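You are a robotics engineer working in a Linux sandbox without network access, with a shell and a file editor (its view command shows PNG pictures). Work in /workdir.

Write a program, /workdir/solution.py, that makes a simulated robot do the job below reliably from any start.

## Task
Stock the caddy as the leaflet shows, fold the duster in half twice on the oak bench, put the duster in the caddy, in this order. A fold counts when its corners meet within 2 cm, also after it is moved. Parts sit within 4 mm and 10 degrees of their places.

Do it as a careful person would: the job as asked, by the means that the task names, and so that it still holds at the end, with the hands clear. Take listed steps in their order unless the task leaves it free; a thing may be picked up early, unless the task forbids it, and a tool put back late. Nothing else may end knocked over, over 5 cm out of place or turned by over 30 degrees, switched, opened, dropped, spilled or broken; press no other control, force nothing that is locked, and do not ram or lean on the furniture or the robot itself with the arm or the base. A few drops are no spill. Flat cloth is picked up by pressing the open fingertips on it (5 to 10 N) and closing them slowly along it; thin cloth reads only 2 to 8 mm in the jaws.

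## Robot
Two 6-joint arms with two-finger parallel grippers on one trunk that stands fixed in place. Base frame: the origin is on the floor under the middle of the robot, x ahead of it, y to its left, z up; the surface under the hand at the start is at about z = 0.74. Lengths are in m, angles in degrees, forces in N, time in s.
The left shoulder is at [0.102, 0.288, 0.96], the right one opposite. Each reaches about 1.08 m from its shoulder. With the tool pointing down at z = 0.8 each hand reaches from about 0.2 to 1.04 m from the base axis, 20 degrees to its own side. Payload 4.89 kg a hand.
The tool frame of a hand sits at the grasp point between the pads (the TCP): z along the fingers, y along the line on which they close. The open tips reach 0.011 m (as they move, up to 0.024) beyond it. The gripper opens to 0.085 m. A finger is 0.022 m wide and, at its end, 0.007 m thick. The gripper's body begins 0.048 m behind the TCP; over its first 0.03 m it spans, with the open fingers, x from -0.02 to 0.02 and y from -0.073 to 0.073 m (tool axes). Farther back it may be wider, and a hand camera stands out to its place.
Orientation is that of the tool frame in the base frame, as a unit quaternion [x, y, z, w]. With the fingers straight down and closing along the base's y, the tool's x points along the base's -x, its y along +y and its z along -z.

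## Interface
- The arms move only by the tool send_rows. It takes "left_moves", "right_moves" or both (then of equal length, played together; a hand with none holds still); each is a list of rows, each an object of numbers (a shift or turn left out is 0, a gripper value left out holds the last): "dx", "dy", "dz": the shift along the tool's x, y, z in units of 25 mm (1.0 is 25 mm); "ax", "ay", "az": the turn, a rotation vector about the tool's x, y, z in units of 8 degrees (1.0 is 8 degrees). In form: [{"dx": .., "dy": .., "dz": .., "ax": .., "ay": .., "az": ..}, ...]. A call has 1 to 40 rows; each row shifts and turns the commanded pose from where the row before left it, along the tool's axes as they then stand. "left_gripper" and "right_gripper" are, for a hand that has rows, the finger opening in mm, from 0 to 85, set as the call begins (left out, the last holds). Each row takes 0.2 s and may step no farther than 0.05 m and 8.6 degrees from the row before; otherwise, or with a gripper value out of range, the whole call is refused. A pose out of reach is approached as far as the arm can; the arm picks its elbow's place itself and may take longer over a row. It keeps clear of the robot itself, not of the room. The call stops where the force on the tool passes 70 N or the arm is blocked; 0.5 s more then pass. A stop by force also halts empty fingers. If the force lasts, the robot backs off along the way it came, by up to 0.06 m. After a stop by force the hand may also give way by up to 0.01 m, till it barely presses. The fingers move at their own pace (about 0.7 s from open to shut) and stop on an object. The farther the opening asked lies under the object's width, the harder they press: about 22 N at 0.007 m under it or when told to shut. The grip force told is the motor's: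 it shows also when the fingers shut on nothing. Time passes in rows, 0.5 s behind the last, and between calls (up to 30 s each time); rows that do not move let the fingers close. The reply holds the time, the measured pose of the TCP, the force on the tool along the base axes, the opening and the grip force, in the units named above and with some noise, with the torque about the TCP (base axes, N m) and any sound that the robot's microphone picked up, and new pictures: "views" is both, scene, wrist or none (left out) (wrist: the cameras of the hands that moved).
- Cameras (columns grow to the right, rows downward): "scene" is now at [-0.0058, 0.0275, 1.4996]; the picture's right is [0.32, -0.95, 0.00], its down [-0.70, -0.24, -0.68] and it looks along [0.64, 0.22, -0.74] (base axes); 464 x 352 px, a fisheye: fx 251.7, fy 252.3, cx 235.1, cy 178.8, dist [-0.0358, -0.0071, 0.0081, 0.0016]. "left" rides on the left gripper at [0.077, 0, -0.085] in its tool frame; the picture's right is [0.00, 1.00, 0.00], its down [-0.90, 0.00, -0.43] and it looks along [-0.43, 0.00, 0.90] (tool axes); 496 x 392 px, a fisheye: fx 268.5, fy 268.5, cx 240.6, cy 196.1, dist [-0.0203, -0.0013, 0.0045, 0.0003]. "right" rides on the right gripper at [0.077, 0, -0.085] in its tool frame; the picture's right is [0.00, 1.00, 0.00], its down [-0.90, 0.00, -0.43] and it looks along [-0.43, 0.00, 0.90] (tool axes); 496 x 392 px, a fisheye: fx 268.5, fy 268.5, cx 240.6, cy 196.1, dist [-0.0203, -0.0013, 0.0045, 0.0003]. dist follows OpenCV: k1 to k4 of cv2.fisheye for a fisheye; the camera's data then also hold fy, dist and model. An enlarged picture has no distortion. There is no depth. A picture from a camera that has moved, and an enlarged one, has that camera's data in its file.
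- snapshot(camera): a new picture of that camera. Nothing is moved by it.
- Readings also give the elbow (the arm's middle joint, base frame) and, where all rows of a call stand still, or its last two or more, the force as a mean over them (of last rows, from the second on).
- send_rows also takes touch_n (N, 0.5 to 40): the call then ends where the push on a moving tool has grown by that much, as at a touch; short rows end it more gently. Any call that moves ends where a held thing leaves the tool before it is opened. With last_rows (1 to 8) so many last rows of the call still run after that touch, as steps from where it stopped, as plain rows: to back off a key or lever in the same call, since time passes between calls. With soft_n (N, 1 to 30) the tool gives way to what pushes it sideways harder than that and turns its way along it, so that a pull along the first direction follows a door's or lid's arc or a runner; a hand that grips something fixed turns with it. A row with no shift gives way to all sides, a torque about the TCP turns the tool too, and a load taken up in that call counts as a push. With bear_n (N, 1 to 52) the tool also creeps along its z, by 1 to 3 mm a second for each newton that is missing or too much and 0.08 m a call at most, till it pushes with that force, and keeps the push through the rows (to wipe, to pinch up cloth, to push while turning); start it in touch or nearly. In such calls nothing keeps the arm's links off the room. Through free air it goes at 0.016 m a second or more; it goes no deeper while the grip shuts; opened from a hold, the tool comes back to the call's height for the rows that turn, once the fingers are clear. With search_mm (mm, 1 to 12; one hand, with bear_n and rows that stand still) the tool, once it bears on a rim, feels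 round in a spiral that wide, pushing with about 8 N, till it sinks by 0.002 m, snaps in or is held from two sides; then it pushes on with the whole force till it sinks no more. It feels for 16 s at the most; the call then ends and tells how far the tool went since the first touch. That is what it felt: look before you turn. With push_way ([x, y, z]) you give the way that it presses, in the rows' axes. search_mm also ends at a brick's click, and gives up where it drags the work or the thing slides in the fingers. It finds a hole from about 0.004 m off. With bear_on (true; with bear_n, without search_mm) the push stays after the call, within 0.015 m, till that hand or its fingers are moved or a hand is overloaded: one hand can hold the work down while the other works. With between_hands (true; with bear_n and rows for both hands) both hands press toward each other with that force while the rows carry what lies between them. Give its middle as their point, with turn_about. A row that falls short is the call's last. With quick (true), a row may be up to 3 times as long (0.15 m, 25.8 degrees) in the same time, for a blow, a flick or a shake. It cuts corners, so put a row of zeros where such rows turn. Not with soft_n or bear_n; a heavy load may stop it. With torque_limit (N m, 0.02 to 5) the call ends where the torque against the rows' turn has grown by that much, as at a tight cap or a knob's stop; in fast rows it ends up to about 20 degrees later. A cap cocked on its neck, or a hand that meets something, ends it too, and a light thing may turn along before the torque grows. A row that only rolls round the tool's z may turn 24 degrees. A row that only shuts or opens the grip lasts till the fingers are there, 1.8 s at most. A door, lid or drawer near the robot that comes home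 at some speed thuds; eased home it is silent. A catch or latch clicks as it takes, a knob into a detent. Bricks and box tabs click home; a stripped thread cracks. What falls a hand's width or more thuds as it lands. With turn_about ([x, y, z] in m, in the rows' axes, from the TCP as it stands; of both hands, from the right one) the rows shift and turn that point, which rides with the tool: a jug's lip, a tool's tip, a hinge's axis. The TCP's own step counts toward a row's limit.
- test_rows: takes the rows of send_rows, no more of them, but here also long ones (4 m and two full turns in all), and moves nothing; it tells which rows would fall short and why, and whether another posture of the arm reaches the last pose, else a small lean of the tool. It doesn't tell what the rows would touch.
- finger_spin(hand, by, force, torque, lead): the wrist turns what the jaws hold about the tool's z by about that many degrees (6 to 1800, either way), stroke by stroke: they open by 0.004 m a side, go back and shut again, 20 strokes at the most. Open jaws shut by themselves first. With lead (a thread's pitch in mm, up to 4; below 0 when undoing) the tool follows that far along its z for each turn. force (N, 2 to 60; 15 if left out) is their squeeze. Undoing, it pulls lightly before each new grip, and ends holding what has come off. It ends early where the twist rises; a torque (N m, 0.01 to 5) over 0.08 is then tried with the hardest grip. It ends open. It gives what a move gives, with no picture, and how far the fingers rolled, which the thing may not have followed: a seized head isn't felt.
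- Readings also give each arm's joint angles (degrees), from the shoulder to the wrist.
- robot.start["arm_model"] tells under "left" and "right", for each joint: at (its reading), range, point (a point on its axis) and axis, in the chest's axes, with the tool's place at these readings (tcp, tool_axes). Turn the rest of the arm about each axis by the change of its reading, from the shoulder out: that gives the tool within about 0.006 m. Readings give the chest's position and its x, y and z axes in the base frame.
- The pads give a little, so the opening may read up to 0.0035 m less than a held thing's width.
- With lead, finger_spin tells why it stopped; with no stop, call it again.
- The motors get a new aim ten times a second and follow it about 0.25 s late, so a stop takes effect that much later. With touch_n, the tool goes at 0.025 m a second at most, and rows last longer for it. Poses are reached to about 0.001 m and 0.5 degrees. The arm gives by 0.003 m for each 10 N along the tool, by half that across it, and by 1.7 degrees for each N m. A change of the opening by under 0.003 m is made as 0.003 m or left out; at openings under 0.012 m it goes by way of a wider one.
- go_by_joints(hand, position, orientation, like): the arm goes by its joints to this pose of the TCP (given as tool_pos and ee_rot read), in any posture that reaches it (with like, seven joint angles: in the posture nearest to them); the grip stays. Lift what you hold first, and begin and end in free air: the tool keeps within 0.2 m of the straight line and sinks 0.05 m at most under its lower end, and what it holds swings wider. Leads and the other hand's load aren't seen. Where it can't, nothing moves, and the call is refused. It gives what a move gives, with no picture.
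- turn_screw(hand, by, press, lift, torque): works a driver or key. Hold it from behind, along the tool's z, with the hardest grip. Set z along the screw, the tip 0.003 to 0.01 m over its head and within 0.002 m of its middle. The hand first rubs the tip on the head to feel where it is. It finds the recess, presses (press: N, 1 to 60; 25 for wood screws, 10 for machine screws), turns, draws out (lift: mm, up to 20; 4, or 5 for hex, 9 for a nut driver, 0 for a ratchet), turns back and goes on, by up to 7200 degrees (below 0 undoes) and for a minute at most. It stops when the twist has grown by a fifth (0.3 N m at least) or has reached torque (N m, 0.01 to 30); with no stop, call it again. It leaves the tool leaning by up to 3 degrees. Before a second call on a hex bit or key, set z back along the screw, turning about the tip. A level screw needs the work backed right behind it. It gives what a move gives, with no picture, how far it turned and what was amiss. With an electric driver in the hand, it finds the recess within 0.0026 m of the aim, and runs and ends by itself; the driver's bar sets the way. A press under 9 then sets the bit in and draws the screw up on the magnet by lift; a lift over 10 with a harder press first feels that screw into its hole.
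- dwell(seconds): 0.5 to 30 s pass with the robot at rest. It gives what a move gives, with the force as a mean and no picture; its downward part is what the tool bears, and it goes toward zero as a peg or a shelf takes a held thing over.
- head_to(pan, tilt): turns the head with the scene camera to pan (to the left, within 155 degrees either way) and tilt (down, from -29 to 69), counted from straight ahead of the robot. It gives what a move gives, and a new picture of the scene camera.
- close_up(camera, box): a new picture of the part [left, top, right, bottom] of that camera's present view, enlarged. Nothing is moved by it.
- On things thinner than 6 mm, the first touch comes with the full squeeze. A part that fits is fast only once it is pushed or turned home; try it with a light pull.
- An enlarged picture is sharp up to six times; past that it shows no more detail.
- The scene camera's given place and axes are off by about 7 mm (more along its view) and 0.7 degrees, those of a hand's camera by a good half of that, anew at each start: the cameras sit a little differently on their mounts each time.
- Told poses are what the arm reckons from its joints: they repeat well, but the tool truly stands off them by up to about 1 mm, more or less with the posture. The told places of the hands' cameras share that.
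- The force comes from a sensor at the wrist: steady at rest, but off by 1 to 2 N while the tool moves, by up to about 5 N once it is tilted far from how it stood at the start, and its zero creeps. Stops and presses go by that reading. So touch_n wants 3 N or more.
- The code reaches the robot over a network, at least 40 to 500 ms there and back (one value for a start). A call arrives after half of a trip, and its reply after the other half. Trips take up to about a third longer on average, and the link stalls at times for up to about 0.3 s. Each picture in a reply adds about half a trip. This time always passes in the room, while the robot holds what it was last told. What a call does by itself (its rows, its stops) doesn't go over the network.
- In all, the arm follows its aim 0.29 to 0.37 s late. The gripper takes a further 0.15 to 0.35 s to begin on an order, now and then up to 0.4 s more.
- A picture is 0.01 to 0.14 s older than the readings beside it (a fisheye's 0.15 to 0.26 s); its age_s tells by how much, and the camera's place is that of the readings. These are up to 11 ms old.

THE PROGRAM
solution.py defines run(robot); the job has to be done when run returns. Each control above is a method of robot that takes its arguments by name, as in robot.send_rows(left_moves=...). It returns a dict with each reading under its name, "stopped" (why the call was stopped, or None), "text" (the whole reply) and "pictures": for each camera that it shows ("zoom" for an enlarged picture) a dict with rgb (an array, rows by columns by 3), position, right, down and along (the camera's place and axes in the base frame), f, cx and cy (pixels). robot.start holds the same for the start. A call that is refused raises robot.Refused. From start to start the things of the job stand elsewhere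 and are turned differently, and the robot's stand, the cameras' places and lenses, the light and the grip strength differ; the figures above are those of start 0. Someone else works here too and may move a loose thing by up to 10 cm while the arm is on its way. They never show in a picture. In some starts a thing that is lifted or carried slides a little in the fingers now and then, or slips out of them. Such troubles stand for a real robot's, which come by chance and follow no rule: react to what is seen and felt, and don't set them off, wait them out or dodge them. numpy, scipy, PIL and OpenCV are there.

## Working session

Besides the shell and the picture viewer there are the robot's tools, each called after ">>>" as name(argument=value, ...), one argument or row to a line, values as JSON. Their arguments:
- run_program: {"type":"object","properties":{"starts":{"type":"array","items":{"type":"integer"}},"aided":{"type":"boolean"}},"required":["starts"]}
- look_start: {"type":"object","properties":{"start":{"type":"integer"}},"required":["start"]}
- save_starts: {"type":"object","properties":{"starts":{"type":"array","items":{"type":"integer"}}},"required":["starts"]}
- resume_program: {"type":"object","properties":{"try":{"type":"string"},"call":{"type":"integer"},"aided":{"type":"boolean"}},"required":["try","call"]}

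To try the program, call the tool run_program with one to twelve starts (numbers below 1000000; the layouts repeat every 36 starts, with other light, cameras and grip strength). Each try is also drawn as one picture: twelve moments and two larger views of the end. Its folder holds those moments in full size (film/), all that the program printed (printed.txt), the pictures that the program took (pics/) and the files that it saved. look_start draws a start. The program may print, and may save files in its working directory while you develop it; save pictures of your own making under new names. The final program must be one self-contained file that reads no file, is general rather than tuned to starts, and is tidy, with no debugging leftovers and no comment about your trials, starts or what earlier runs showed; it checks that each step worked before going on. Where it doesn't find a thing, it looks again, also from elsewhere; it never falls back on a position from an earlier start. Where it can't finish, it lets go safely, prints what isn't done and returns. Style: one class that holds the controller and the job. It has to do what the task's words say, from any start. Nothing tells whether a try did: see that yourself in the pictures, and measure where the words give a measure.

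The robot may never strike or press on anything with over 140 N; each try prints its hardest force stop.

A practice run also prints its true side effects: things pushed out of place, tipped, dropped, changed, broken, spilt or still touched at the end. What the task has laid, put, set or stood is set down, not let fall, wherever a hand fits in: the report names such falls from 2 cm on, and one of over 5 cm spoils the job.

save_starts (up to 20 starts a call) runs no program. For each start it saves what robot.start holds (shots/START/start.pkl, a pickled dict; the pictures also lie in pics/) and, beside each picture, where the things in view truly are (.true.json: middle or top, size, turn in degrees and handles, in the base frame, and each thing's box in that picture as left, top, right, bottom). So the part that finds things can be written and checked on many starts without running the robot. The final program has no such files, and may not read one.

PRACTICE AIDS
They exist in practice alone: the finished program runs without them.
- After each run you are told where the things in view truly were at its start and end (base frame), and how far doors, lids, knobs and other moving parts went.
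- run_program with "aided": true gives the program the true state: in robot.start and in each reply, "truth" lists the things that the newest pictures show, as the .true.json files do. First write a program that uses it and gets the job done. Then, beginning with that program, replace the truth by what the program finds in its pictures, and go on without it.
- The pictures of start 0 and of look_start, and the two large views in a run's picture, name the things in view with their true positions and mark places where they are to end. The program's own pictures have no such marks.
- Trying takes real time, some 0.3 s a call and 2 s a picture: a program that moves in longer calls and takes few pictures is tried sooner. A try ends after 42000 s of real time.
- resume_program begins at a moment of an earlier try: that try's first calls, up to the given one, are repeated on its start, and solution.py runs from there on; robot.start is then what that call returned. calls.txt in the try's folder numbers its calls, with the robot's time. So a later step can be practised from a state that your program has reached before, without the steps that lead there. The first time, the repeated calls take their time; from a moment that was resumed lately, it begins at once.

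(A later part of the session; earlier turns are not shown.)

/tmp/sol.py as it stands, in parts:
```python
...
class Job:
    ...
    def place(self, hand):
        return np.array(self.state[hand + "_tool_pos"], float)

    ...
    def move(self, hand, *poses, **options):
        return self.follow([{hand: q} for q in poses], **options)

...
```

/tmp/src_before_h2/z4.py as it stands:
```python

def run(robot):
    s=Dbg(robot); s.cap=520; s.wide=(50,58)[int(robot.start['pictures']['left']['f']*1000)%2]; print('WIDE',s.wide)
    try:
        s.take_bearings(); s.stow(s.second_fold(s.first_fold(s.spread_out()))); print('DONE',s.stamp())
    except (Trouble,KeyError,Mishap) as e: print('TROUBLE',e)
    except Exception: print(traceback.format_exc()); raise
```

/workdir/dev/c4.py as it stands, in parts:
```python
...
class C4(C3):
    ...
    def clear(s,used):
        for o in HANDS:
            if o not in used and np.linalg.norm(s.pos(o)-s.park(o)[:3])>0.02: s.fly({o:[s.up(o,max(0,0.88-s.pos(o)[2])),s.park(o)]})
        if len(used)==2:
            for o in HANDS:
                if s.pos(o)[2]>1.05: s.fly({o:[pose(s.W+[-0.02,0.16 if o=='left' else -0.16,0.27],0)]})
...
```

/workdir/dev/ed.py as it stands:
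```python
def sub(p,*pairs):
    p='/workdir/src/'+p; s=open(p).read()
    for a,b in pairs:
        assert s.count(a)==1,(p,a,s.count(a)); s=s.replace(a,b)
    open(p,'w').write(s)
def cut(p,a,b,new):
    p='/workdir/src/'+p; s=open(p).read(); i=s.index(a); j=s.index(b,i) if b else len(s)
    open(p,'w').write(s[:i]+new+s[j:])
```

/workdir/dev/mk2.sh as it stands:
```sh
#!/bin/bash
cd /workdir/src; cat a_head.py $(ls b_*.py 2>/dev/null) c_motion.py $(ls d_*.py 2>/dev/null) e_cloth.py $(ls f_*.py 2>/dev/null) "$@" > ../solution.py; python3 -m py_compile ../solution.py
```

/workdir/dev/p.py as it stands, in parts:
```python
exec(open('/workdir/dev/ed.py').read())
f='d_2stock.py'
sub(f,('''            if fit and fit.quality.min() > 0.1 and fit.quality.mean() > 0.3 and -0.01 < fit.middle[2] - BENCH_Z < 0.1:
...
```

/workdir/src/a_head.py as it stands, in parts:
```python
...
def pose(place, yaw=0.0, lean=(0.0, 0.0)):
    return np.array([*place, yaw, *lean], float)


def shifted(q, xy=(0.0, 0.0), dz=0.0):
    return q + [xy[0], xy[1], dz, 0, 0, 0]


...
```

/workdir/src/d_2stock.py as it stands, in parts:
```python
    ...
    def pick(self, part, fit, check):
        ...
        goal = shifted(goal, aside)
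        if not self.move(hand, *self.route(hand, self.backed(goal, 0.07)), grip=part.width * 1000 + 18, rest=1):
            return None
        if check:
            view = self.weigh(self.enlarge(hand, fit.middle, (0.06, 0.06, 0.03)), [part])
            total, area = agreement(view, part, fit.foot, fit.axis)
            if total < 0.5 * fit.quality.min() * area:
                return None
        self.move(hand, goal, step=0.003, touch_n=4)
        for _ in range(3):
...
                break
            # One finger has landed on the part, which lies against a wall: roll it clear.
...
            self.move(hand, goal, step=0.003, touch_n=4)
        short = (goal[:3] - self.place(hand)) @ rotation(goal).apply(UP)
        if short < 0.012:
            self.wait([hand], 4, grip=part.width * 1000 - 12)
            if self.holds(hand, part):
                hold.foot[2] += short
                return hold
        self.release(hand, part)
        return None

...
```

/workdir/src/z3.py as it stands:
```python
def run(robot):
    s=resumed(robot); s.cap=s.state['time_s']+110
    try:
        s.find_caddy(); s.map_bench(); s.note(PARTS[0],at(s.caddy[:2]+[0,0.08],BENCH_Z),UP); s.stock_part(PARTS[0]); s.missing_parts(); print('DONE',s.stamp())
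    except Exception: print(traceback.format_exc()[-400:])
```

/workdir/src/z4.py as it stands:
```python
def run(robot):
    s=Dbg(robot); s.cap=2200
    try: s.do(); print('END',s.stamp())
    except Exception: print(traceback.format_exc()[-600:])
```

>>> resume_program(
  try="069_start265",
  call=83,
  aided=true,
)

```text
start 265: the program ran to its end; ended at 410 s after 142 calls; force stops 0; side effects: none; picture: runs/071_start265/film.png
truly, at the start (base frame, m): stubby brush middle [0.537, 0.244, 0.786], turned -151.0 degrees; air puffer middle [0.497, 0.119, 0.761], turned -23.0 degrees; cleaner bottle middle [0.43, 0.313, 0.785], turned 53.0 degrees; swab tube middle [0.387, 0.247, 0.749], turned -93.0 degrees; duster middle [0.571, -0.045, 0.763], its own corners [[0.525, -0.095, 0.741], [0.488, -0.007, 0.741], [0.573, -0.06, 0.797], [0.589, -0.136, 0.741]], 19% lying open; oak bench top [0.678, -0.07, 0.74], turned -90.0 degrees; caddy top [0.521, -0.375, 0.746], turned -90.0 degrees; caddy middle [0.548, -0.375, 0.755], turned -90.0 degrees; cleaning job board middle [0.548, 0.265, 0.744], turned -90.0 degrees; leaflet middle [0.837, 0.036, 0.873], turned -95.0 degrees
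truly, at the end (base frame, m): stubby brush middle [0.48, 0.063, 0.777], turned -64.0 degrees; air puffer middle [0.498, 0.12, 0.761], turned -17.0 degrees; cleaner bottle middle [0.43, 0.313, 0.785], turned 53.0 degrees; swab tube middle [0.387, 0.247, 0.749], turned -93.0 degrees; duster middle [0.571, -0.045, 0.763], its own corners [[0.525, -0.095, 0.741], [0.488, -0.007, 0.741], [0.573, -0.06, 0.797], [0.589, -0.136, 0.741]], 19% lying open; oak bench top [0.678, -0.07, 0.74], turned -90.0 degrees; cleaning job board middle [0.548, 0.265, 0.744], turned -90.0 degrees; leaflet middle [0.837, 0.036, 0.873], turned -95.0 degrees; goods board middle [0.721, 0.225, 0.554], turned -90.0 degrees
```

```bash
cd /workdir; grep -v "^INHAND\|^SCAN\|^seated" runs/071_start265/log.txt | cut -c1-170
```

```text
STATE 069_start265
CADDY [ 0.5476 -0.3763  0.    ] [0.548, -0.375, 0.755] t 146 real 210 c 3 w 1
MAP edge-caddy -0.1895 work [ 0.5261 -0.0388  0.74  ] board [0.5136 0.2637] [0.548, 0.265, 0.744] t 156 real 226 c 8 w 3
  LOC brush c [553.8, -293.1, 759.5] tilt 90 hd -176 q [0.77 0.74] tot 2608 ERR [-0.2, 0.9, 1.5] truetilt 90 0.4s
   truth: stubby brush [0.555, -0.304, 0.758] tilt 90 yaw 96.0 c 18
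RELEASE right [ 0.5531 -0.332   0.7922  4.2422 -0.1145 -0.0042] [1.6, 0.7, 2.8] 0.0424 t 181 real 263 c 18 w 6
   truth: stubby brush [0.553, -0.294, 0.758] tilt 90 yaw 96.0 c 20
PICK brush None t 185 real 269 c 20 w 6
CADDY [ 0.5476 -0.3763  0.    ] [0.548, -0.375, 0.755] t 188 real 274 c 22 w 7
  LOC brush c [553.0, -293.2, 758.3] tilt 90 hd -176 q [0.78 0.75] tot 2649 ERR [0.0, 0.8, 0.3] truetilt 90 0.4s
   truth: stubby brush [0.553, -0.304, 0.758] tilt 90 yaw 96.0 c 30
RELEASE right [ 0.5532 -0.3316  0.7919  4.0131 -0.1106 -0.1186] [0.7, 0.5, 3.0] 0.0424 t 208 real 301 c 30 w 9
   truth: stubby brush [0.553, -0.301, 0.758] tilt 90 yaw 96.0 c 32
PICK brush None t 211 real 307 c 32 w 9
CADDY [ 0.5476 -0.3763  0.    ] [0.548, -0.375, 0.755] t 214 real 311 c 34 w 10
  LOC brush c [551.8, -284.7, 759.0] tilt 90 hd 154 q [0.58 0.54] tot 1936 ERR [-1.2, 16.3, 1.0] truetilt 90 0.4s
RELEASE right [  0.5489  -0.2842   0.7918 -25.766   -0.0606   0.2489] [0.5, 0.7, 0.5] 0.0424 t 231 real 335 c 42 w 13
PICK brush None t 234 real 341 c 44 w 13
CADDY [ 0.5476 -0.3763  0.    ] [0.548, -0.375, 0.755] t 237 real 346 c 46 w 14
  LOC brush c [553.4, -298.6, 754.8] tilt 90 hd -174 q [0.78 0.76] tot 2620 ERR [0.4, 0.4, -3.2] truetilt 90 0.5s
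   truth: stubby brush [0.554, -0.31, 0.758] tilt 90 yaw 96.0 c 55
RELEASE right [ 0.5551 -0.3368  0.7919  5.8449 -0.1144 -0.0058] [0.8, 0.9, 2.9] 0.0428 t 257 real 371 c 55 w 17
PICK brush None t 260 real 376 c 57 w 17
CADDY [ 0.5476 -0.3763  0.    ] [0.548, -0.375, 0.755] t 263 real 380 c 59 w 18
  LOC brush c [553.1, -308.8, 756.1] tilt 90 hd -174 q [0.76 0.74] tot 2565 ERR [0.1, 0.2, -1.9] truetilt 90 0.5s
   truth: stubby brush [0.554, -0.315, 0.758] tilt 90 yaw 95.0 c 68
PICK brush ('right', -90, 0.0232, array([ 0.552, -0.316,  0.77 ,  5.959, -0.223, -0.126])) t 283 real 404 c 68 w 21
   truth: stubby brush [0.544, -0.293, 0.805] tilt 89 yaw 91.0 c 70
   truth: stubby brush [0.531, -0.261, 0.808] tilt 90 yaw 83.0 c 72
   truth: stubby brush [0.517, -0.229, 0.796] tilt 89 yaw 77.0 c 74
   truth: stubby brush [0.502, -0.196, 0.774] tilt 89 yaw 69.0 c 76
   truth: stubby brush [0.488, -0.164, 0.774] tilt 89 yaw 62.0 c 78
   truth: stubby brush [0.475, -0.131, 0.775] tilt 89 yaw 55.0 c 80
   truth: stubby brush [0.461, -0.098, 0.774] tilt 89 yaw 48.0 c 82
   truth: stubby brush [0.447, -0.066, 0.774] tilt 89 yaw 41.0 c 84
   truth: stubby brush [0.433, -0.034, 0.775] tilt 89 yaw 34.0 c 86
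   truth: stubby brush [0.419, -0.001, 0.774] tilt 89 yaw 27.0 c 88
   truth: stubby brush [0.449, 0.028, 0.775] tilt 88 yaw 23.0 c 90
   truth: stubby brush [0.469, 0.05, 0.775] tilt 88 yaw 20.0 c 92
   truth: stubby brush [0.478, 0.059, 0.775] tilt 88 yaw 19.0 c 94
   truth: stubby brush [0.479, 0.06, 0.752] tilt 90 yaw 19.0 c 96
RELEASE right [  0.4781   0.0614   0.7645 -70.3031   0.3918  -0.8362] [0.0, 0.7, 1.4] 0.0232 t 314 real 447 c 96 w 34
  LOC brush c [478.0, 59.3, 750.3] tilt 90 hd 110 q [0.68 0.68] tot 2289 ERR [0.0, -0.7, -1.7] truetilt 90 0.5s
RELEASE right [  0.4649   0.0974   0.7843 109.6013 -16.8184  47.2079] [-0.2, -1.0, -3.2] 0.0416 t 338 real 470 c 106 w 37
PICK brush None t 341 real 473 c 108 w 37
CADDY [ 0.5476 -0.3763  0.    ] [0.548, -0.375, 0.755] t 347 real 479 c 110 w 38
  LOC brush c [478.0, 59.1, 750.3] tilt 90 hd 110 q [0.68 0.69] tot 2290 ERR [-0.0, -0.9, -1.7] truetilt 90 0.6s
   truth: air puffer [0.494, 0.118, 0.761] tilt 82 yaw -5.0 c 118
PICK brush ('right', 40, 0.0208, array([  0.469,   0.086,   0.776, 109.601, -17.146,  47.144])) t 371 real 500 c 118 w 40
   truth: stubby brush [0.482, 0.056, 0.779] tilt 74 yaw 4.0 c 120
   truth: air puffer [0.498, 0.12, 0.761] tilt 80 yaw -17.0 c 120
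   truth: stubby brush [0.496, 0.055, 0.788] tilt 52 yaw -18.0 c 122
   truth: stubby brush [0.493, 0.061, 0.794] tilt 29 yaw -38.0 c 124
   truth: stubby brush [0.482, 0.063, 0.798] tilt 7 yaw -58.0 c 126
   truth: stubby brush [0.48, 0.063, 0.778] tilt 0 yaw -64.0 c 130
RELEASE right [  0.4617   0.0487   0.8055  36.9856 -31.8994 -24.1137] [0.0, 1.2, -0.5] 0.0208 t 388 real 526 c 130 w 45
  LOC brush c [479.3, 63.7, 777.6] tilt 0 hd 0 q [0.78 0.62] tot 1600 ERR [-0.7, 0.7, 0.6] truetilt 0 0.4s
"solution.py", line 1539, in follow
    ok=Job.follow(s,legs,**k)
  File "solution.py", line 502, in follow
    if self.call("send_rows", **moves, **options)["stopped"]:
       ~~~~~~~~~^^^^^^^^^^^^^^^^^^^^^^^^^^^^^^^^^
  File "solution.py", line 1529, in call
    if s.state['time_s']>s.cap: raise KeyError('time cap')
                                ^^^^^^^^^^^^^^^^^^^^^^^^^^
KeyError: 'time cap'
```

```bash
cd /workdir; python - <<'E'
exec(open('/workdir/dev/ed.py').read())
cut('d_2stock.py',"        self.move(hand, goal, step=0.003, touch_n=4)\n        if np.linalg.norm(aside)","        short = (goal[:3]",
"""        self.move(hand, goal, step=0.003, touch_n=4)
        for _ in range(3):
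            if np.linalg.norm(aside) < 0.005 or self.place(hand)[2] < goal[2] + 0.005:
                break
            # One finger has landed on the part, which lies against a wall: roll it clear.
            landed, push = self.pose(hand), float(np.clip(self.state[hand + "_wrist_force"][2], 3, 6))
            self.move(hand, shifted(landed, 0.012 * roomy), step=0.002, bear_n=push, rest=2)
            self.move(hand, shifted(self.pose(hand), dz=0.008), shifted(landed, dz=0.008), step=0.006)
            self.move(hand, goal, step=0.003, touch_n=4)
""")
E
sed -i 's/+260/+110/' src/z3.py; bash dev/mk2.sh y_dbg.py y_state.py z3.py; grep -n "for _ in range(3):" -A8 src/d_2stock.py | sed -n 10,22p
```

```text
--
144:        for _ in range(3):
145-            if np.linalg.norm(aside) < 0.005 or self.place(hand)[2] < goal[2] + 0.005:
146-                break
147-            # One finger has landed on the part, which lies against a wall: roll it clear.
148-            landed, push = self.pose(hand), float(np.clip(self.state[hand + "_wrist_force"][2], 3, 6))
149-            self.move(hand, shifted(landed, 0.012 * roomy), step=0.002, bear_n=push, rest=2)
150-            self.move(hand, shifted(self.pose(hand), dz=0.008), shifted(landed, dz=0.008), step=0.006)
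151-            self.move(hand, goal, step=0.003, touch_n=4)
152-        short = (goal[:3] - self.place(hand)) @ rotation(goal).apply(UP)
```

>>> resume_program(
  try="069_start265",
  call=83,
  aided=true,
)

```text
start 265: the program ran to its end; ended at 255 s after 71 calls; force stops 0; side effects: care brush is still touched; picture: runs/072_start265/film.png
truly, at the start (base frame, m): stubby brush middle [0.537, 0.244, 0.786], turned -151.0 degrees; air puffer middle [0.497, 0.119, 0.761], turned -23.0 degrees; cleaner bottle middle [0.43, 0.313, 0.785], turned 53.0 degrees; swab tube middle [0.387, 0.247, 0.749], turned -93.0 degrees; duster middle [0.571, -0.045, 0.763], its own corners [[0.525, -0.095, 0.741], [0.488, -0.007, 0.741], [0.573, -0.06, 0.797], [0.589, -0.136, 0.741]], 19% lying open; oak bench top [0.678, -0.07, 0.74], turned -90.0 degrees; caddy top [0.521, -0.375, 0.746], turned -90.0 degrees; caddy middle [0.548, -0.375, 0.755], turned -90.0 degrees; cleaning job board middle [0.548, 0.265, 0.744], turned -90.0 degrees; leaflet middle [0.837, 0.036, 0.873], turned -95.0 degrees
truly, at the end (base frame, m): stubby brush middle [0.536, 0.034, 0.791], turned -97.0 degrees; air puffer middle [0.5, 0.119, 0.761], turned -7.0 degrees; cleaner bottle middle [0.43, 0.313, 0.785], turned 53.0 degrees; swab tube middle [0.387, 0.247, 0.749], turned -93.0 degrees; duster middle [0.571, -0.045, 0.763], its own corners [[0.525, -0.095, 0.741], [0.488, -0.007, 0.741], [0.573, -0.06, 0.797], [0.589, -0.136, 0.741]], 19% lying open; oak bench top [0.678, -0.07, 0.74], turned -90.0 degrees; caddy top [0.521, -0.375, 0.746], turned -90.0 degrees; cleaning job board middle [0.548, 0.265, 0.744], turned -90.0 degrees; leaflet middle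 [0.837, 0.036, 0.873], turned -95.0 degrees; goods board middle [0.721, 0.225, 0.554], turned -90.0 degrees; caddy middle [0.548, -0.375, 0.755], turned -90.0 degrees
```

```bash
cd /workdir; grep -v "^INHAND\|^SCAN\|^seated" runs/072_start265/log.txt | cut -c1-150 | head -24
```

```text
STATE 069_start265
CADDY [ 0.5476 -0.3763  0.    ] [0.548, -0.375, 0.755] t 146 real 7 c 3 w 1
MAP edge-caddy -0.1895 work [ 0.5261 -0.0398  0.74  ] board [0.5136 0.2627] [0.548, 0.265, 0.744] t 156 real 19 c 8 w 3
  LOC brush c [553.9, -293.4, 758.5] tilt 90 hd -176 q [0.78 0.75] tot 2619 ERR [-0.1, 0.6, 0.5] truetilt 90 0.4s
   truth: stubby brush [0.555, -0.3, 0.758] tilt 90 yaw 96.0 c 18
   truth: stubby brush [0.555, -0.302, 0.758] tilt 90 yaw 96.0 c 20
   truth: stubby brush [0.556, -0.311, 0.758] tilt 90 yaw 93.0 c 21
PICK brush ('right', -90, 0.024, array([ 0.552, -0.312,  0.774,  4.357,  0.106,  0.233])) t 186 real 54 c 21 w 6
   truth: stubby brush [0.547, -0.289, 0.804] tilt 90 yaw 96.0 c 23
   truth: stubby brush [0.532, -0.257, 0.804] tilt 89 yaw 102.0 c 25
   truth: stubby brush [0.519, -0.224, 0.786] tilt 89 yaw 108.0 c 27
   truth: stubby brush [0.504, -0.192, 0.77] tilt 89 yaw 113.0 c 29
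   truth: stubby brush [0.49, -0.159, 0.771] tilt 89 yaw 119.0 c 31
   truth: stubby brush [0.476, -0.126, 0.791] tilt 89 yaw 125.0 c 33
   truth: stubby brush [0.462, -0.095, 0.791] tilt 89 yaw 131.0 c 35
   truth: stubby brush [0.448, -0.062, 0.787] tilt 89 yaw 136.0 c 37
   truth: stubby brush [0.433, -0.03, 0.77] tilt 89 yaw 142.0 c 39
   truth: stubby brush [0.42, 0.003, 0.77] tilt 89 yaw 147.0 c 41
   truth: stubby brush [0.45, 0.033, 0.771] tilt 89 yaw 151.0 c 43
   truth: stubby brush [0.466, 0.048, 0.784] tilt 74 yaw 157.0 c 46
   truth: stubby brush [0.477, 0.058, 0.779] tilt 65 yaw 161.0 c 48
   truth: stubby brush [0.477, 0.058, 0.766] tilt 71 yaw 159.0 c 50
RELEASE right [ 0.4786  0.0611  0.7821 65.1673 10.3351 22.6391] [0.1, -0.6, -1.3] 0.024 t 218 real 105 c 50 w 19
   truth: stubby brush [0.474, 0.063, 0.752] tilt 90 yaw 154.0 c 51
```

```bash
cd /workdir; sed -i 's/s.cap=2200/s.cap=2800/' src/z4.py; bash dev/mk2.sh y_dbg.py z4.py
```

```text
(no output)
```

>>> run_program(
  starts=[276,277,278,279,280,281,282,283,284,285,286,287],
  aided=true,
)

```text
start 276: the program ran to its end; ended at 1016 s after 585 calls; force stops 0; side effects: none; picture: runs/073_start276/film.png
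truly, at the start (base frame, m): stubby brush middle [0.498, 0.35, 0.786], turned -149.0 degrees; air puffer middle [0.622, 0.478, 0.795], turned 73.0 degrees; cleaner bottle middle [0.463, 0.451, 0.785], turned 104.0 degrees; swab tube middle [0.419, 0.306, 0.749], turned 174.0 degrees; duster middle [0.534, 0.086, 0.762], its own corners [[0.478, 0.055, 0.741], [0.43, 0.119, 0.742], [0.558, 0.047, 0.795], [0.578, -0.001, 0.741]], 21% lying open; oak bench top [0.678, 0.08, 0.74], turned -90.0 degrees; caddy top [0.521, -0.225, 0.746], turned -90.0 degrees; caddy middle [0.548, -0.225, 0.755], turned -90.0 degrees; cleaning job board middle [0.548, 0.415, 0.744], turned -90.0 degrees; leaflet middle [0.836, 0.104, 0.873], turned -86.0 degrees
truly, at the end (base frame, m): stubby brush middle [0.649, -0.151, 0.791], turned -152.0 degrees; air puffer middle [0.649, -0.202, 0.8], turned 51.0 degrees; cleaner bottle middle [0.649, -0.256, 0.79], turned -26.0 degrees; swab tube middle [0.649, -0.303, 0.788], turned 25.0 degrees; duster middle [0.52, -0.23, 0.75], its own corners [[0.445, -0.306, 0.747], [0.442, -0.305, 0.748], [0.443, -0.302, 0.752], [0.447, -0.302, 0.753]], 27% lying open; oak bench top [0.678, 0.08, 0.74], turned -90.0 degrees; caddy top [0.52, -0.226, 0.746], turned -90.0 degrees; cleaning job board middle [0.548, 0.415, 0.744], turned -90.0 degrees
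truly, parts that move: door lever turns from 0 (shut) to 40 (open) degrees: -0 at the start, -0 to -0 on the way, -0 at the end

start 277: the program ran to its end; ended at 1078 s after 600 calls; force stops 0; side effects: none; picture: runs/073_start277/film.png
truly, at the start (base frame, m): stubby brush middle [0.43, 0.426, 0.786], turned -49.0 degrees; air puffer middle [0.631, 0.433, 0.795], turned -120.0 degrees; cleaner bottle middle [0.709, 0.369, 0.754], turned 90.0 degrees; swab tube middle [0.524, 0.334, 0.783], turned 135.0 degrees; duster middle [0.596, 0.051, 0.76], its own corners [[0.546, 0.005, 0.741], [0.502, 0.093, 0.746], [0.607, 0.019, 0.792], [0.653, -0.025, 0.741]], 19% lying open; oak bench top [0.678, 0.03, 0.74], turned -90.0 degrees; caddy top [0.521, -0.275, 0.746], turned -90.0 degrees; caddy middle [0.548, -0.275, 0.755], turned -90.0 degrees; leaflet middle [0.825, 0.05, 0.873], turned -95.0 degrees; cleaning job board middle [0.548, 0.365, 0.744], turned -90.0 degrees; door lever middle [1.022, 0.661, 1.021], turned to -0.0 degrees (shut 0.0, open 40.0)
truly, at the end (base frame, m): stubby brush middle [0.651, -0.2, 0.791], turned -70.0 degrees; air puffer middle [0.651, -0.253, 0.8], turned 108.0 degrees; cleaner bottle middle [0.651, -0.306, 0.79], turned 164.0 degrees; swab tube middle [0.651, -0.355, 0.788], turned 5.0 degrees; duster middle [0.518, -0.283, 0.75], its own corners [[0.443, -0.358, 0.747], [0.445, -0.352, 0.764], [0.441, -0.355, 0.751], [0.446, -0.359, 0.749]], 25% lying open; oak bench top [0.678, 0.03, 0.74], turned -90.0 degrees; caddy top [0.522, -0.276, 0.746], turned -90.0 degrees; cleaning job board middle [0.548, 0.365, 0.744], turned -90.0 degrees; caddy middle [0.549, -0.276, 0.755], turned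 -90.0 degrees
truly, parts that move: door lever turns from 0 (shut) to 40 (open) degrees: -0 at the start, -0 to -0 on the way, -0 at the end

start 278: the program ran to its end; ended at 691 s after 470 calls; force stops 0; side effects: none; picture: runs/073_start278/film.png
truly, at the start (base frame, m): stubby brush middle [0.443, 0.408, 0.786], turned -9.0 degrees; air puffer middle [0.617, 0.301, 0.795], turned 4.0 degrees; cleaner bottle middle [0.547, 0.363, 0.785], turned 150.0 degrees; swab tube middle [0.456, 0.255, 0.749], turned -180.0 degrees; duster middle [0.671, 0.085, 0.76], its own corners [[0.612, 0.067, 0.741], [0.573, 0.132, 0.741], [0.669, 0.057, 0.788], [0.69, 0.01, 0.741]], 21% lying open; oak bench top [0.678, 0.03, 0.74], turned -90.0 degrees; caddy top [0.521, -0.275, 0.746], turned -90.0 degrees; cleaning job board middle [0.548, 0.365, 0.744], turned -90.0 degrees; caddy middle [0.548, -0.275, 0.755], turned -90.0 degrees; leaflet middle [0.855, 0.11, 0.873], turned -82.0 degrees
truly, at the end (base frame, m): stubby brush middle [0.65, -0.199, 0.791], turned -31.0 degrees; air puffer middle [0.65, -0.251, 0.8], turned -119.0 degrees; cleaner bottle middle [0.649, -0.305, 0.79], turned 138.0 degrees; swab tube middle [0.479, -0.195, 0.78], turned -119.0 degrees; duster middle [0.671, 0.085, 0.76], its own corners [[0.612, 0.067, 0.741], [0.573, 0.132, 0.741], [0.669, 0.057, 0.788], [0.69, 0.01, 0.741]], 21% lying open; oak bench top [0.678, 0.03, 0.74], turned -90.0 degrees; caddy top [0.521, -0.274, 0.746], turned -90.0 degrees; cleaning job board middle [0.548, 0.365, 0.744], turned -90.0 degrees; caddy middle [0.548, -0.274, 0.755], turned -90.0 degrees
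truly, parts that move: door lever turns from 0 (shut) to 40 (open) degrees: -0 at the start, -0 to -0 on the way, -0 at the end

start 279: the program ran to its end; ended at 994 s after 590 calls; force stops 0; side effects: none; picture: runs/073_start279/film.png
truly, at the start (base frame, m): stubby brush middle [0.504, 0.293, 0.752], turned -81.0 degrees; air puffer middle [0.66, 0.433, 0.795], turned -175.0 degrees; cleaner bottle middle [0.551, 0.423, 0.785], turned -169.0 degrees; swab tube middle [0.648, 0.38, 0.783], turned -95.0 degrees; duster middle [0.694, 0.062, 0.76], its own corners [[0.633, 0.027, 0.741], [0.594, 0.104, 0.741], [0.71, 0.025, 0.783], [0.744, -0.017, 0.741]], 21% lying open; oak bench top [0.778, 0.03, 0.74], turned -90.0 degrees; caddy top [0.621, -0.275, 0.746], turned -90.0 degrees; cleaning job board middle [0.673, 0.364, 0.744], turned -90.0 degrees; caddy middle [0.648, -0.275, 0.755], turned -90.0 degrees
truly, at the end (base frame, m): stubby brush middle [0.75, -0.197, 0.791], turned -140.0 degrees; air puffer middle [0.751, -0.249, 0.8], turned 15.0 degrees; cleaner bottle middle [0.752, -0.302, 0.79], turned -176.0 degrees; swab tube middle [0.753, -0.351, 0.788], turned 137.0 degrees; duster middle [0.627, -0.278, 0.75], its own corners [[0.556, -0.357, 0.75], [0.555, -0.353, 0.753], [0.556, -0.352, 0.757], [0.555, -0.358, 0.747]], 27% lying open; oak bench top [0.778, 0.03, 0.74], turned -90.0 degrees; caddy top [0.622, -0.274, 0.746], turned -89.0 degrees; cleaning job board middle [0.673, 0.364, 0.744], turned -90.0 degrees

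start 280: the program ran to its end; ended at 1455 s after 793 calls; force stops 0; side effects: none; picture: runs/073_start280/film.png
truly, at the start (base frame, m): stubby brush middle [0.746, 0.36, 0.786], turned 17.0 degrees; air puffer middle [0.711, 0.418, 0.795], turned -136.0 degrees; cleaner bottle middle [0.681, 0.345, 0.785], turned -47.0 degrees; swab tube middle [0.624, 0.305, 0.749], turned -1.0 degrees; duster middle [0.762, 0.114, 0.763], its own corners [[0.724, 0.079, 0.741], [0.682, 0.161, 0.741], [0.757, 0.072, 0.782], [0.803, 0.04, 0.741]], 17% lying open; oak bench top [0.778, 0.08, 0.74], turned -90.0 degrees; caddy top [0.621, -0.225, 0.746], turned -90.0 degrees; caddy middle [0.648, -0.225, 0.755], turned -90.0 degrees; cleaning job board middle [0.638, 0.414, 0.744], turned -90.0 degrees; leaflet middle [0.902, 0.083, 0.873], turned -87.0 degrees
truly, at the end (base frame, m): stubby brush middle [0.691, 0.305, 0.752], turned 121.0 degrees; air puffer middle [0.75, -0.201, 0.8], turned -165.0 degrees; cleaner bottle middle [0.751, -0.255, 0.79], turned -161.0 degrees; swab tube middle [0.751, -0.302, 0.788], turned 37.0 degrees; duster middle [0.621, -0.23, 0.75], its own corners [[0.544, -0.302, 0.749], [0.545, -0.302, 0.747], [0.545, -0.298, 0.761], [0.542, -0.298, 0.76]], 27% lying open; oak bench top [0.778, 0.08, 0.74], turned -90.0 degrees; caddy top [0.621, -0.225, 0.746], turned -90.0 degrees; cleaning job board middle [0.638, 0.413, 0.744], turned -90.0 degrees

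start 281: the program ran to its end; ended at 1118 s after 612 calls; force stops 0; side effects: none; picture: runs/073_start281/film.png
truly, at the start (base frame, m): stubby brush middle [0.583, 0.379, 0.786], turned 156.0 degrees; air puffer middle [0.782, 0.244, 0.761], turned -90.0 degrees; cleaner bottle middle [0.602, 0.266, 0.785], turned 20.0 degrees; swab tube middle [0.551, 0.253, 0.783], turned 69.0 degrees; duster middle [0.705, 0.012, 0.762], its own corners [[0.653, -0.025, 0.741], [0.609, 0.062, 0.741], [0.708, -0.027, 0.787], [0.738, -0.062, 0.742]], 20% lying open; caddy top [0.571, -0.325, 0.746], turned -90.0 degrees; cleaning job board middle [0.598, 0.315, 0.744], turned -90.0 degrees; caddy middle [0.598, -0.325, 0.755], turned -90.0 degrees; leaflet middle [0.866, -0.022, 0.873], turned -91.0 degrees
truly, at the end (base frame, m): stubby brush middle [0.699, -0.244, 0.791], turned 30.0 degrees; air puffer middle [0.7, -0.296, 0.8], turned 173.0 degrees; cleaner bottle middle [0.701, -0.35, 0.79], turned -100.0 degrees; swab tube middle [0.702, -0.398, 0.788], turned -22.0 degrees; duster middle [0.569, -0.325, 0.75], its own corners [[0.495, -0.4, 0.747], [0.493, -0.398, 0.756], [0.487, -0.398, 0.75], [0.496, -0.401, 0.749]], 26% lying open; oak bench top [0.728, -0.02, 0.74], turned -90.0 degrees; caddy top [0.571, -0.322, 0.746], turned -89.0 degrees; cleaning job board middle [0.598, 0.315, 0.744], turned -90.0 degrees; caddy middle [0.598, -0.322, 0.755], turned -89.0 degrees
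truly, parts that move: door lever turns from 0 (shut) to 40 (open) degrees: -0 at the start, -0 to -0 on the way, -0 at the end

start 282: the program ran to its end; ended at 896 s after 540 calls; force stops 0; side effects: none; picture: runs/073_start282/film.png
truly, at the start (base frame, m): stubby brush middle [0.428, 0.379, 0.786], turned -46.0 degrees; air puffer middle [0.624, 0.477, 0.795], turned 162.0 degrees; cleaner bottle middle [0.554, 0.369, 0.785], turned 150.0 degrees; swab tube middle [0.449, 0.488, 0.783], turned -84.0 degrees; duster middle [0.586, 0.073, 0.765], its own corners [[0.539, 0.035, 0.741], [0.49, 0.108, 0.743], [0.593, 0.055, 0.799], [0.655, -0.02, 0.747]], 20% lying open; oak bench top [0.678, 0.08, 0.74], turned -90.0 degrees; caddy top [0.521, -0.225, 0.746], turned -90.0 degrees; cleaning job board middle [0.548, 0.415, 0.744], turned -90.0 degrees; caddy middle [0.548, -0.225, 0.755], turned -90.0 degrees; leaflet middle [0.852, 0.146, 0.873], turned -90.0 degrees
truly, at the end (base frame, m): stubby brush middle [0.65, -0.15, 0.791], turned -56.0 degrees; air puffer middle [0.65, -0.201, 0.8], turned 136.0 degrees; cleaner bottle middle [0.65, -0.255, 0.79], turned 22.0 degrees; swab tube middle [0.65, -0.304, 0.788], turned -108.0 degrees; duster middle [0.522, -0.228, 0.75], its own corners [[0.449, -0.298, 0.758], [0.442, -0.299, 0.751], [0.446, -0.303, 0.749], [0.446, -0.302, 0.748]], 27% lying open; oak bench top [0.678, 0.08, 0.74], turned -90.0 degrees; caddy top [0.521, -0.226, 0.746], turned -90.0 degrees; cleaning job board middle [0.548, 0.415, 0.744], turned -90.0 degrees
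truly, parts that move: door lever turns from 0 (shut) to 40 (open) degrees: -0 at the start, -0 to -0 on the way, -0 at the end

start 283: the program ran to its end; ended at 1041 s after 591 calls; force stops 0; side effects: none; picture: runs/073_start283/film.png
truly, at the start (base frame, m): stubby brush middle [0.67, 0.382, 0.786], turned 106.0 degrees; air puffer middle [0.665, 0.313, 0.795], turned -156.0 degrees; cleaner bottle middle [0.556, 0.328, 0.785], turned 146.0 degrees; swab tube middle [0.502, 0.426, 0.783], turned -99.0 degrees; duster middle [0.619, 0.086, 0.759], its own corners [[0.558, 0.061, 0.741], [0.521, 0.137, 0.741], [0.638, 0.044, 0.786], [0.68, -0.006, 0.752]], 21% lying open; oak bench top [0.678, 0.03, 0.74], turned -90.0 degrees; caddy top [0.521, -0.275, 0.746], turned -90.0 degrees; caddy middle [0.548, -0.275, 0.755], turned -90.0 degrees; cleaning job board middle [0.548, 0.365, 0.744], turned -90.0 degrees; leaflet middle [0.819, 0.007, 0.873], turned -96.0 degrees; door lever middle [1.022, 0.661, 1.021], turned to -0.0 degrees (shut 0.0, open 40.0)
truly, at the end (base frame, m): stubby brush middle [0.651, -0.199, 0.791], turned 44.0 degrees; air puffer middle [0.651, -0.251, 0.8], turned 84.0 degrees; cleaner bottle middle [0.65, -0.305, 0.79], turned 141.0 degrees; swab tube middle [0.65, -0.352, 0.788], turned 126.0 degrees; duster middle [0.522, -0.279, 0.75], its own corners [[0.443, -0.353, 0.753], [0.449, -0.35, 0.76], [0.448, -0.356, 0.747], [0.45, -0.355, 0.749]], 27% lying open; oak bench top [0.678, 0.03, 0.74], turned -90.0 degrees; caddy top [0.521, -0.275, 0.746], turned -90.0 degrees; cleaning job board middle [0.548, 0.365, 0.744], turned -90.0 degrees; caddy middle [0.548, -0.275, 0.755], turned -90.0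 degrees
truly, parts that move: door lever turns from 0 (shut) to 40 (open) degrees: -0 at the start, -0 to -0 on the way, -0 at the end

start 284: the program ran to its end; ended at 1197 s after 667 calls; force stops 0; side effects: none; picture: runs/073_start284/film.png
truly, at the start (base frame, m): stubby brush middle [0.759, 0.378, 0.752], turned -108.0 degrees; air puffer middle [0.475, 0.509, 0.795], turned -154.0 degrees; cleaner bottle middle [0.507, 0.423, 0.785], turned -124.0 degrees; swab tube middle [0.581, 0.51, 0.783], turned -35.0 degrees; duster middle [0.645, 0.172, 0.759], its own corners [[0.595, 0.13, 0.741], [0.547, 0.207, 0.742], [0.634, 0.152, 0.78], [0.736, 0.114, 0.748]], 20% lying open; oak bench top [0.728, 0.13, 0.74], turned -90.0 degrees; caddy top [0.571, -0.175, 0.746], turned -90.0 degrees; caddy middle [0.598, -0.175, 0.755], turned -90.0 degrees; cleaning job board middle [0.598, 0.465, 0.744], turned -90.0 degrees; leaflet middle [0.892, 0.238, 0.873], turned -90.0 degrees
truly, at the end (base frame, m): stubby brush middle [0.699, -0.097, 0.791], turned -63.0 degrees; air puffer middle [0.699, -0.149, 0.8], turned -148.0 degrees; cleaner bottle middle [0.699, -0.203, 0.79], turned -124.0 degrees; swab tube middle [0.7, -0.251, 0.788], turned -173.0 degrees; duster middle [0.574, -0.177, 0.75], its own corners [[0.505, -0.255, 0.758], [0.499, -0.256, 0.747], [0.499, -0.255, 0.75], [0.505, -0.252, 0.756]], 27% lying open; oak bench top [0.728, 0.13, 0.74], turned -90.0 degrees; caddy top [0.571, -0.174, 0.746], turned -90.0 degrees; cleaning job board middle [0.598, 0.465, 0.744], turned -90.0 degrees
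truly, parts that move: door lever turns from 0 (shut) to 40 (open) degrees: -0 at the start, -0 to -0 on the way, -0 at the end

start 285: the program ran to its end; ended at 1021 s after 549 calls; force stops 0; side effects: none; picture: runs/073_start285/film.png
truly, at the start (base frame, m): stubby brush middle [0.589, 0.396, 0.786], turned 54.0 degrees; air puffer middle [0.441, 0.32, 0.795], turned -110.0 degrees; cleaner bottle middle [0.619, 0.285, 0.785], turned 160.0 degrees; swab tube middle [0.51, 0.387, 0.783], turned -91.0 degrees; duster middle [0.644, 0.099, 0.762], its own corners [[0.591, 0.085, 0.748], [0.562, 0.159, 0.741], [0.637, 0.084, 0.784], [0.677, 0.015, 0.741]], 20% lying open; oak bench top [0.678, 0.03, 0.74], turned -90.0 degrees; caddy top [0.521, -0.275, 0.746], turned -90.0 degrees; cleaning job board middle [0.547, 0.354, 0.744], turned -87.0 degrees; leaflet middle [0.806, 0.028, 0.873], turned -92.0 degrees; caddy middle [0.548, -0.275, 0.755], turned -90.0 degrees
truly, at the end (base frame, m): stubby brush middle [0.65, -0.199, 0.791], turned 32.0 degrees; air puffer middle [0.65, -0.251, 0.8], turned 160.0 degrees; cleaner bottle middle [0.651, -0.305, 0.79], turned 157.0 degrees; swab tube middle [0.65, -0.352, 0.788], turned 129.0 degrees; duster middle [0.523, -0.281, 0.75], its own corners [[0.449, -0.348, 0.76], [0.446, -0.353, 0.75], [0.446, -0.359, 0.748], [0.452, -0.356, 0.747]], 27% lying open; oak bench top [0.678, 0.03, 0.74], turned -90.0 degrees; caddy top [0.521, -0.275, 0.746], turned -90.0 degrees; cleaning job board middle [0.547, 0.354, 0.744], turned -87.0 degrees; caddy middle [0.548, -0.275, 0.755], turned -90.0 degrees

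start 286: the program ran to its end; ended at 2805 s after 1334 calls; force stops 0; side effects: none; picture: runs/073_start286/film.png
truly, at the start (base frame, m): stubby brush middle [0.665, 0.318, 0.786], turned 171.0 degrees; air puffer middle [0.471, 0.326, 0.761], turned -81.0 degrees; cleaner bottle middle [0.748, 0.296, 0.785], turned -105.0 degrees; swab tube middle [0.616, 0.304, 0.783], turned -176.0 degrees; duster middle [0.676, -0.06, 0.76], its own corners [[0.623, -0.116, 0.741], [0.58, -0.017, 0.741], [0.688, -0.099, 0.795], [0.734, -0.141, 0.741]], 20% lying open; oak bench top [0.778, -0.07, 0.74], turned -90.0 degrees; caddy top [0.621, -0.375, 0.746], turned -90.0 degrees; cleaning job board middle [0.648, 0.265, 0.744], turned -90.0 degrees; caddy middle [0.648, -0.375, 0.755], turned -90.0 degrees
truly, at the end (base frame, m): stubby brush middle [0.754, -0.299, 0.791], turned 172.0 degrees; air puffer middle [0.75, -0.351, 0.8], turned -49.0 degrees; cleaner bottle middle [0.749, -0.405, 0.79], turned 144.0 degrees; swab tube middle [0.746, -0.454, 0.788], turned 70.0 degrees; duster middle [0.623, -0.028, 0.742], its own corners [[0.757, -0.187, 0.759], [0.474, -0.175, 0.755], [0.477, 0.136, 0.744], [0.76, 0.112, 0.76]], 95% lying open; oak bench top [0.778, -0.07, 0.74], turned -90.0 degrees; caddy top [0.621, -0.369, 0.746], turned -93.0 degrees; cleaning job board middle [0.648, 0.265, 0.744], turned -90.0 degrees; caddy middle [0.648, -0.37, 0.755], turned -93.0 degrees; leaflet middle [0.968, -0.076, 0.873], turned -93.0 degrees
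truly, parts that move: door lever turns from 0 (shut) to 40 (open) degrees: -0 at the start, -0 to -0 on the way, -0 at the end

start 287: the program ran to its end; ended at 2127 s after 1248 calls; force stops 1, the hardest at 79 N; side effects: none; picture: runs/073_start287/film.png
truly, at the start (base frame, m): stubby brush middle [0.579, 0.375, 0.786], turned -170.0 degrees; air puffer middle [0.518, 0.221, 0.761], turned -175.0 degrees; cleaner bottle middle [0.546, 0.325, 0.785], turned 121.0 degrees; swab tube middle [0.423, 0.413, 0.783], turned 36.0 degrees; duster middle [0.589, 0.041, 0.761], its own corners [[0.536, 0.006, 0.741], [0.49, 0.078, 0.748], [0.599, 0.012, 0.79], [0.641, -0.037, 0.741]], 20% lying open; oak bench top [0.678, 0.03, 0.74], turned -90.0 degrees; caddy top [0.521, -0.275, 0.746], turned -90.0 degrees; cleaning job board middle [0.541, 0.365, 0.744], turned -90.0 degrees; caddy middle [0.548, -0.275, 0.755], turned -90.0 degrees; leaflet middle [0.841, 0.149, 0.873], turned -86.0 degrees; door lever middle [1.022, 0.661, 1.021], turned to -0.0 degrees (shut 0.0, open 40.0)
truly, at the end (base frame, m): stubby brush middle [0.648, -0.203, 0.791], turned 135.0 degrees; air puffer middle [0.649, -0.255, 0.8], turned 179.0 degrees; cleaner bottle middle [0.65, -0.31, 0.79], turned 1.0 degrees; swab tube middle [0.65, -0.358, 0.788], turned -30.0 degrees; duster middle [0.521, -0.287, 0.75], its own corners [[0.444, -0.36, 0.754], [0.446, -0.364, 0.752], [0.444, -0.363, 0.751], [0.451, -0.358, 0.758]], 27% lying open; oak bench top [0.678, 0.03, 0.74], turned -90.0 degrees; caddy top [0.52, -0.282, 0.746], turned -89.0 degrees; cleaning job board middle [0.541, 0.365, 0.744], turned -90.0 degrees; caddy middle [0.547, -0.281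, 0.755], turned -89.0 degrees
truly, parts that move: door lever turns from 0 (shut) to 40 (open) degrees: -0 at the start, -0 to -0 on the way, -0 at the end
```

```bash
cd /workdir; python dev/g.py 073 | cut -c1-260; python dev/lay.py 073 | tail -2; for s in 278 280; do echo == $s; grep -n "^Not done\|^Done\|^PICK\|^INSERT\|^seated brush\|^STOP" runs/073_start$s/log.txt | cut -c1-150 | head -50; done
```

```text
== 073_start276
  n6 315/284/314/281 F1 w159 -1,-3,1 0,-2,1 316/157/316/159 s4 | F2 w164 max 6 160/156/161/158 s2 (6) [STOP c 551 stopp] [SHORT c 551 {'ri] | ST w168 max 8 159/158/158/155 s1 | END 8 -> Done: 
== 073_start277
 [SHORT c 63 {'rig] [SHORT c 143 {'ri] [SHORT c 229 {'ri] [SHORT c 258 {'ri] [SHORT c 340 {'ri]  n5 319/313/310/318 F1 w175 0,-10,12 2,2,2 318/156/316/159 s5 | F2 w180 max 17 161/158/158/161 s2 (17) [STOP c 566 stopp] [SHORT c 566 {'ri] | ST w184 max 18 156/16
== 073_start278
 [STOP c 376 stopp] [STOP c 391 stopp] [SHORT c 391 {'ri] -> Not done: stocking the caddy; folding the duster and putting 
== 073_start279
  n5 311/303/317/318 F1 w169 1,0,4 -9,9,8 322/156/314/161 s6 | F2 w174 max 16 161/157/164/159 s5 (16) | ST w178 max 12 160/158/159/156 s5 | END 12 -> Done: 
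== 073_start280
 [SHORT c 180 {'ri] [SHORT c 184 {'ri] [SHORT c 186 {'ri] [SHORT c 188 {'ri] [SHORT c 190 {'ri] [SHORT c 192 {'ri] [SHORT c 194 {'ri]  n14 315/284/310/287 F1 w188 -1,-1,1 2,-4,0 318/156/312/160 s7 [SHORT c 706 {'ri] | F2 w193 max 14 160/159/158/163 s2 (14) | S
== 073_start281
  n5 317/308/312/320 F1 w173 -2,-4,2 -2,-4,2 318/158/316/159 s3 | F2 w178 max 12 160/161/158/160 s2 (12) [STOP c 571 stopp] [SHORT c 571 {'ri] | ST w183 max 10 157/159/159/160 s2 | END 10 -> Done: 
== 073_start282
 [STOP c 386 stopp]  n4 319/291/312/280 F1 w158 -5,-2,2 -3,0,8 315/159/321/161 s3 | F2 w163 max 14 159/158/164/165 s4 (13) | ST w167 max 11 160/160/157/155 s3 | END 11 -> Done: 
== 073_start283
 [STOP c 216 stopp] [SHORT c 216 {'le] [STOP c 217 stopp] [SHORT c 217 {'le]  n5 314/306/316/312 F1 w166 0,-6,2 -2,-1,1 318/159/318/159 s3 | F2 w171 max 15 159/158/159/164 s3 (15) | ST w175 max 14 157/161/157/155 s2 | END 14 -> Done: 
== 073_start284
 [STOP c 220 stopp]  n7 313/285/314/284 F1 w175 1,0,2 2,12,2 316/157/315/158 s4 | F2 w180 max 11 161/156/159/157 s3 (10) | ST w184 max 13 158/156/159/157 s2 | END 13 -> Done: 
== 073_start285
  n4 316/318/309/310 F1 w165 1,-5,0 -9,10,11 321/162/313/150 s6 | F2 w170 max 17 161/154/164/164 s3 (17) | ST w174 max 17 165/164/158/152 s3 | END 17 -> Done: 
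== 073_start286
 [SHORT c 15 {'lef] [SHORT c 23 {'lef] [SHORT c 385 {'le]  n4 315/319/318/305 F1 w165 2,0,4 -4,3,1 318/158/316/159 s5 | F2 w170 max 15 160/156/158/163 s2 (16) [SHORT c 537 {'le] -> the duster slipped or could not be carried. 
 [SHORT c 552 {'le]  n4 316/301/317/316 F1 w181 0,-10,11 0,-5,3 324/157/315/160 s4 | F2 w186 max 14 160/160/159/166 s2 (15) [SHORT c 710 {'le] -> the duster slipped or could not be carried. 
 [SHORT c 725 {'le]  n6 312/308/316/307 F1 w200 0,1,2 0,8,9 320/159/313/158 s5 | F2 w205 max 12 161/156/160/163 s2 (13) [SHORT c 915 {'le] -> the duster slipped or could not be carried. 
 [SHORT c 930 {'le]  n5 312/314/315/306 F1 w217 -3,-17,7 2,-7,0 324/158/311/158 s9 -> the first fold is not neat. 
 [SHORT c 1029 {'l]  n5 318/310/300/305 F1 w226 0,6,5 6,-11,1 328/157/308/159 s7 -> the first fold is not neat. 
 [SHORT c 1147 {'l] -> KeyError: 'time cap' n9
== 073_start287
 [SHORT c 131 {'ri] [STOP c 199 stopp] [SHORT c 199 {'le] [SHORT c 239 {'ri] [SHORT c 262 {'ri] [SHORT c 348 {'ri] [SHORT c 379 {'ri] [SHORT c 383 {'ri] [SHORT c 421 {'ri] [SHORT c 456 {'ri] [STOP c 472 stopp] [SHORT c 472 {'ri] [SHORT c 486 {'ri] [SHORT c 511
F2 13 mean [[-2.6, 1.2, 2.1], [4.5, -2.2, 4.9], [1.1, -4.4, 10.8]] sd [[2.8, 1.9, 1.5], [4.1, 1.7, 2.8], [3.8, 2.7, 2.7]]
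END 10 mean [[0.1, 0.3, 1.8], [2.4, -3.4, 5.5], [-1.7, -4.6, 11.0]] sd [[2.5, 1.3, 0.7], [3.7, 0.8, 3.1], [3.0, 2.0, 3.2]]
== 278
12:PICK brush ('left', 0, 0.0239, array([ 0.444,  0.409,  0.798, 10.098, -0.084, -0.353])) t 77 real 101 c 37 w 16
43:PICK brush ('right', 0, 0.0237, array([ 0.48 ,  0.035,  0.787, 35.022,  0.   ,  0.   ])) t 129 real 176 c 77 w 32
72:INSERT brush True t 158 real 226 c 105 w 45
74:seated brush 0.7
86:PICK air puffer ('left', 0, 0.0343, array([0.618, 0.301, 0.8  , 0.115, 0.114, 0.115])) t 197 real 275 c 125 w 53
109:PICK air puffer ('right', 0, 0.0348, array([ 0.48 ,  0.033,  0.791, 35.275, -0.437, -0.139])) t 243 real 337 c 157 w 65
142:INSERT air puffer True t 276 real 387 c 189 w 80
144:seated brush 0.69
158:PICK cleaner bottle ('left', 0, 0.0276, array([ 0.549,  0.364,  0.8  ,  4.929, -0.229, -0.01 ])) t 334 real 461 c 219 w 92
185:PICK cleaner bottle ('right', 0, 0.0276, array([ 0.481,  0.033,  0.791, 35.022,  0.397, -0.115])) t 383 real 531 c 255 w 106
222:INSERT cleaner bottle True t 419 real 590 c 291 w 123
224:seated brush 0.69
230:PICK swab tube ('right', 40, 0.0185, array([  0.457,   0.228,   0.768, -89.465,   0.733, -49.501])) t 449 real 626 c 304 w 127
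253:PICK swab tube ('right', 0, 0.0179, array([ 0.467,  0.022,  0.79 , 34.694,  0.034, -0.109])) t 494 real 695 c 336 w 139
293:STOP c 376 stopped in row 3 (right hand): it sank and bears again, or is held from two sides; the commanded pose is now the measured one
297:INSERT swab tube False t 540 real 788 c 377 w 157
311:STOP c 391 stopped in row 4 (right hand): the held thing left the tool; the commanded pose is now the measured one
323:seated brush 0.68
351:Not done: stocking the caddy; folding the duster and putting it in the caddy (the swab tube is not to be seen).
== 280
12:PICK brush ('left', 0, 0.0241, array([  0.747,   0.36 ,   0.796, -23.069,   0.023,   0.112])) t 74 real 94 c 37 w 16
37:PICK brush ('right', 0, 0.0238, array([ 0.578,  0.083,  0.788, 31.907, -0.031,  0.11 ])) t 120 real 159 c 71 w 29
42:INSERT brush False t 123 real 165 c 75 w 31
53:seated brush 0.14
59:PICK air puffer ('left', 0, 0.0356, array([ 0.712,  0.418,  0.8  , 26.822,  0.138, -0.085])) t 159 real 215 c 97 w 38
99:PICK air puffer ('right', 0, 0.0343, array([ 0.578,  0.083,  0.793, 31.938, -0.11 , -0.032])) t 214 real 298 c 143 w 57
131:INSERT air puffer True t 244 real 348 c 173 w 71
133:seated brush 0.09
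158:PICK brush ('right', 40, 0.0208, array([   0.537,    0.015,    0.767, -109.425,  -16.515,  -47.365])) t 315 real 441 c 208 w 87
177:PICK brush ('right', 0, 0.0241, array([ 0.58 ,  0.084,  0.788, 32.158,  0.11 ,  0.032])) t 364 real 507 c 237 w 97
184:INSERT brush False t 369 real 516 c 243 w 100
197:seated brush 0.11
203:PICK cleaner bottle ('left', 0, 0.0277, array([0.681, 0.345, 0.801, 4.929, 0.334, 0.244])) t 405 real 563 c 267 w 108
228:PICK cleaner bottle ('right', 0, 0.0277, array([ 0.579,  0.084,  0.792, 31.938, -0.032,  0.11 ])) t 448 real 626 c 299 w 120
263:INSERT cleaner bottle True t 480 real 682 c 333 w 136
265:seated brush 0.12
271:PICK swab tube ('left', 40, 0.0188, array([  0.625,   0.278,   0.766, -90.714,  -0.477, -49.649])) t 506 real 714 c 345 w 140
292:PICK swab tube ('right', 0, 0.0185, array([ 0.579,  0.081,  0.791, 32.048,  0.11 ,  0.032])) t 550 real 778 c 375 w 151
331:INSERT swab tube True t 586 real 838 c 413 w 169
333:seated brush 0.13
534:seated brush 0.11
538:Done: the caddy is stocked, and the duster lies in it, folded twice.
```

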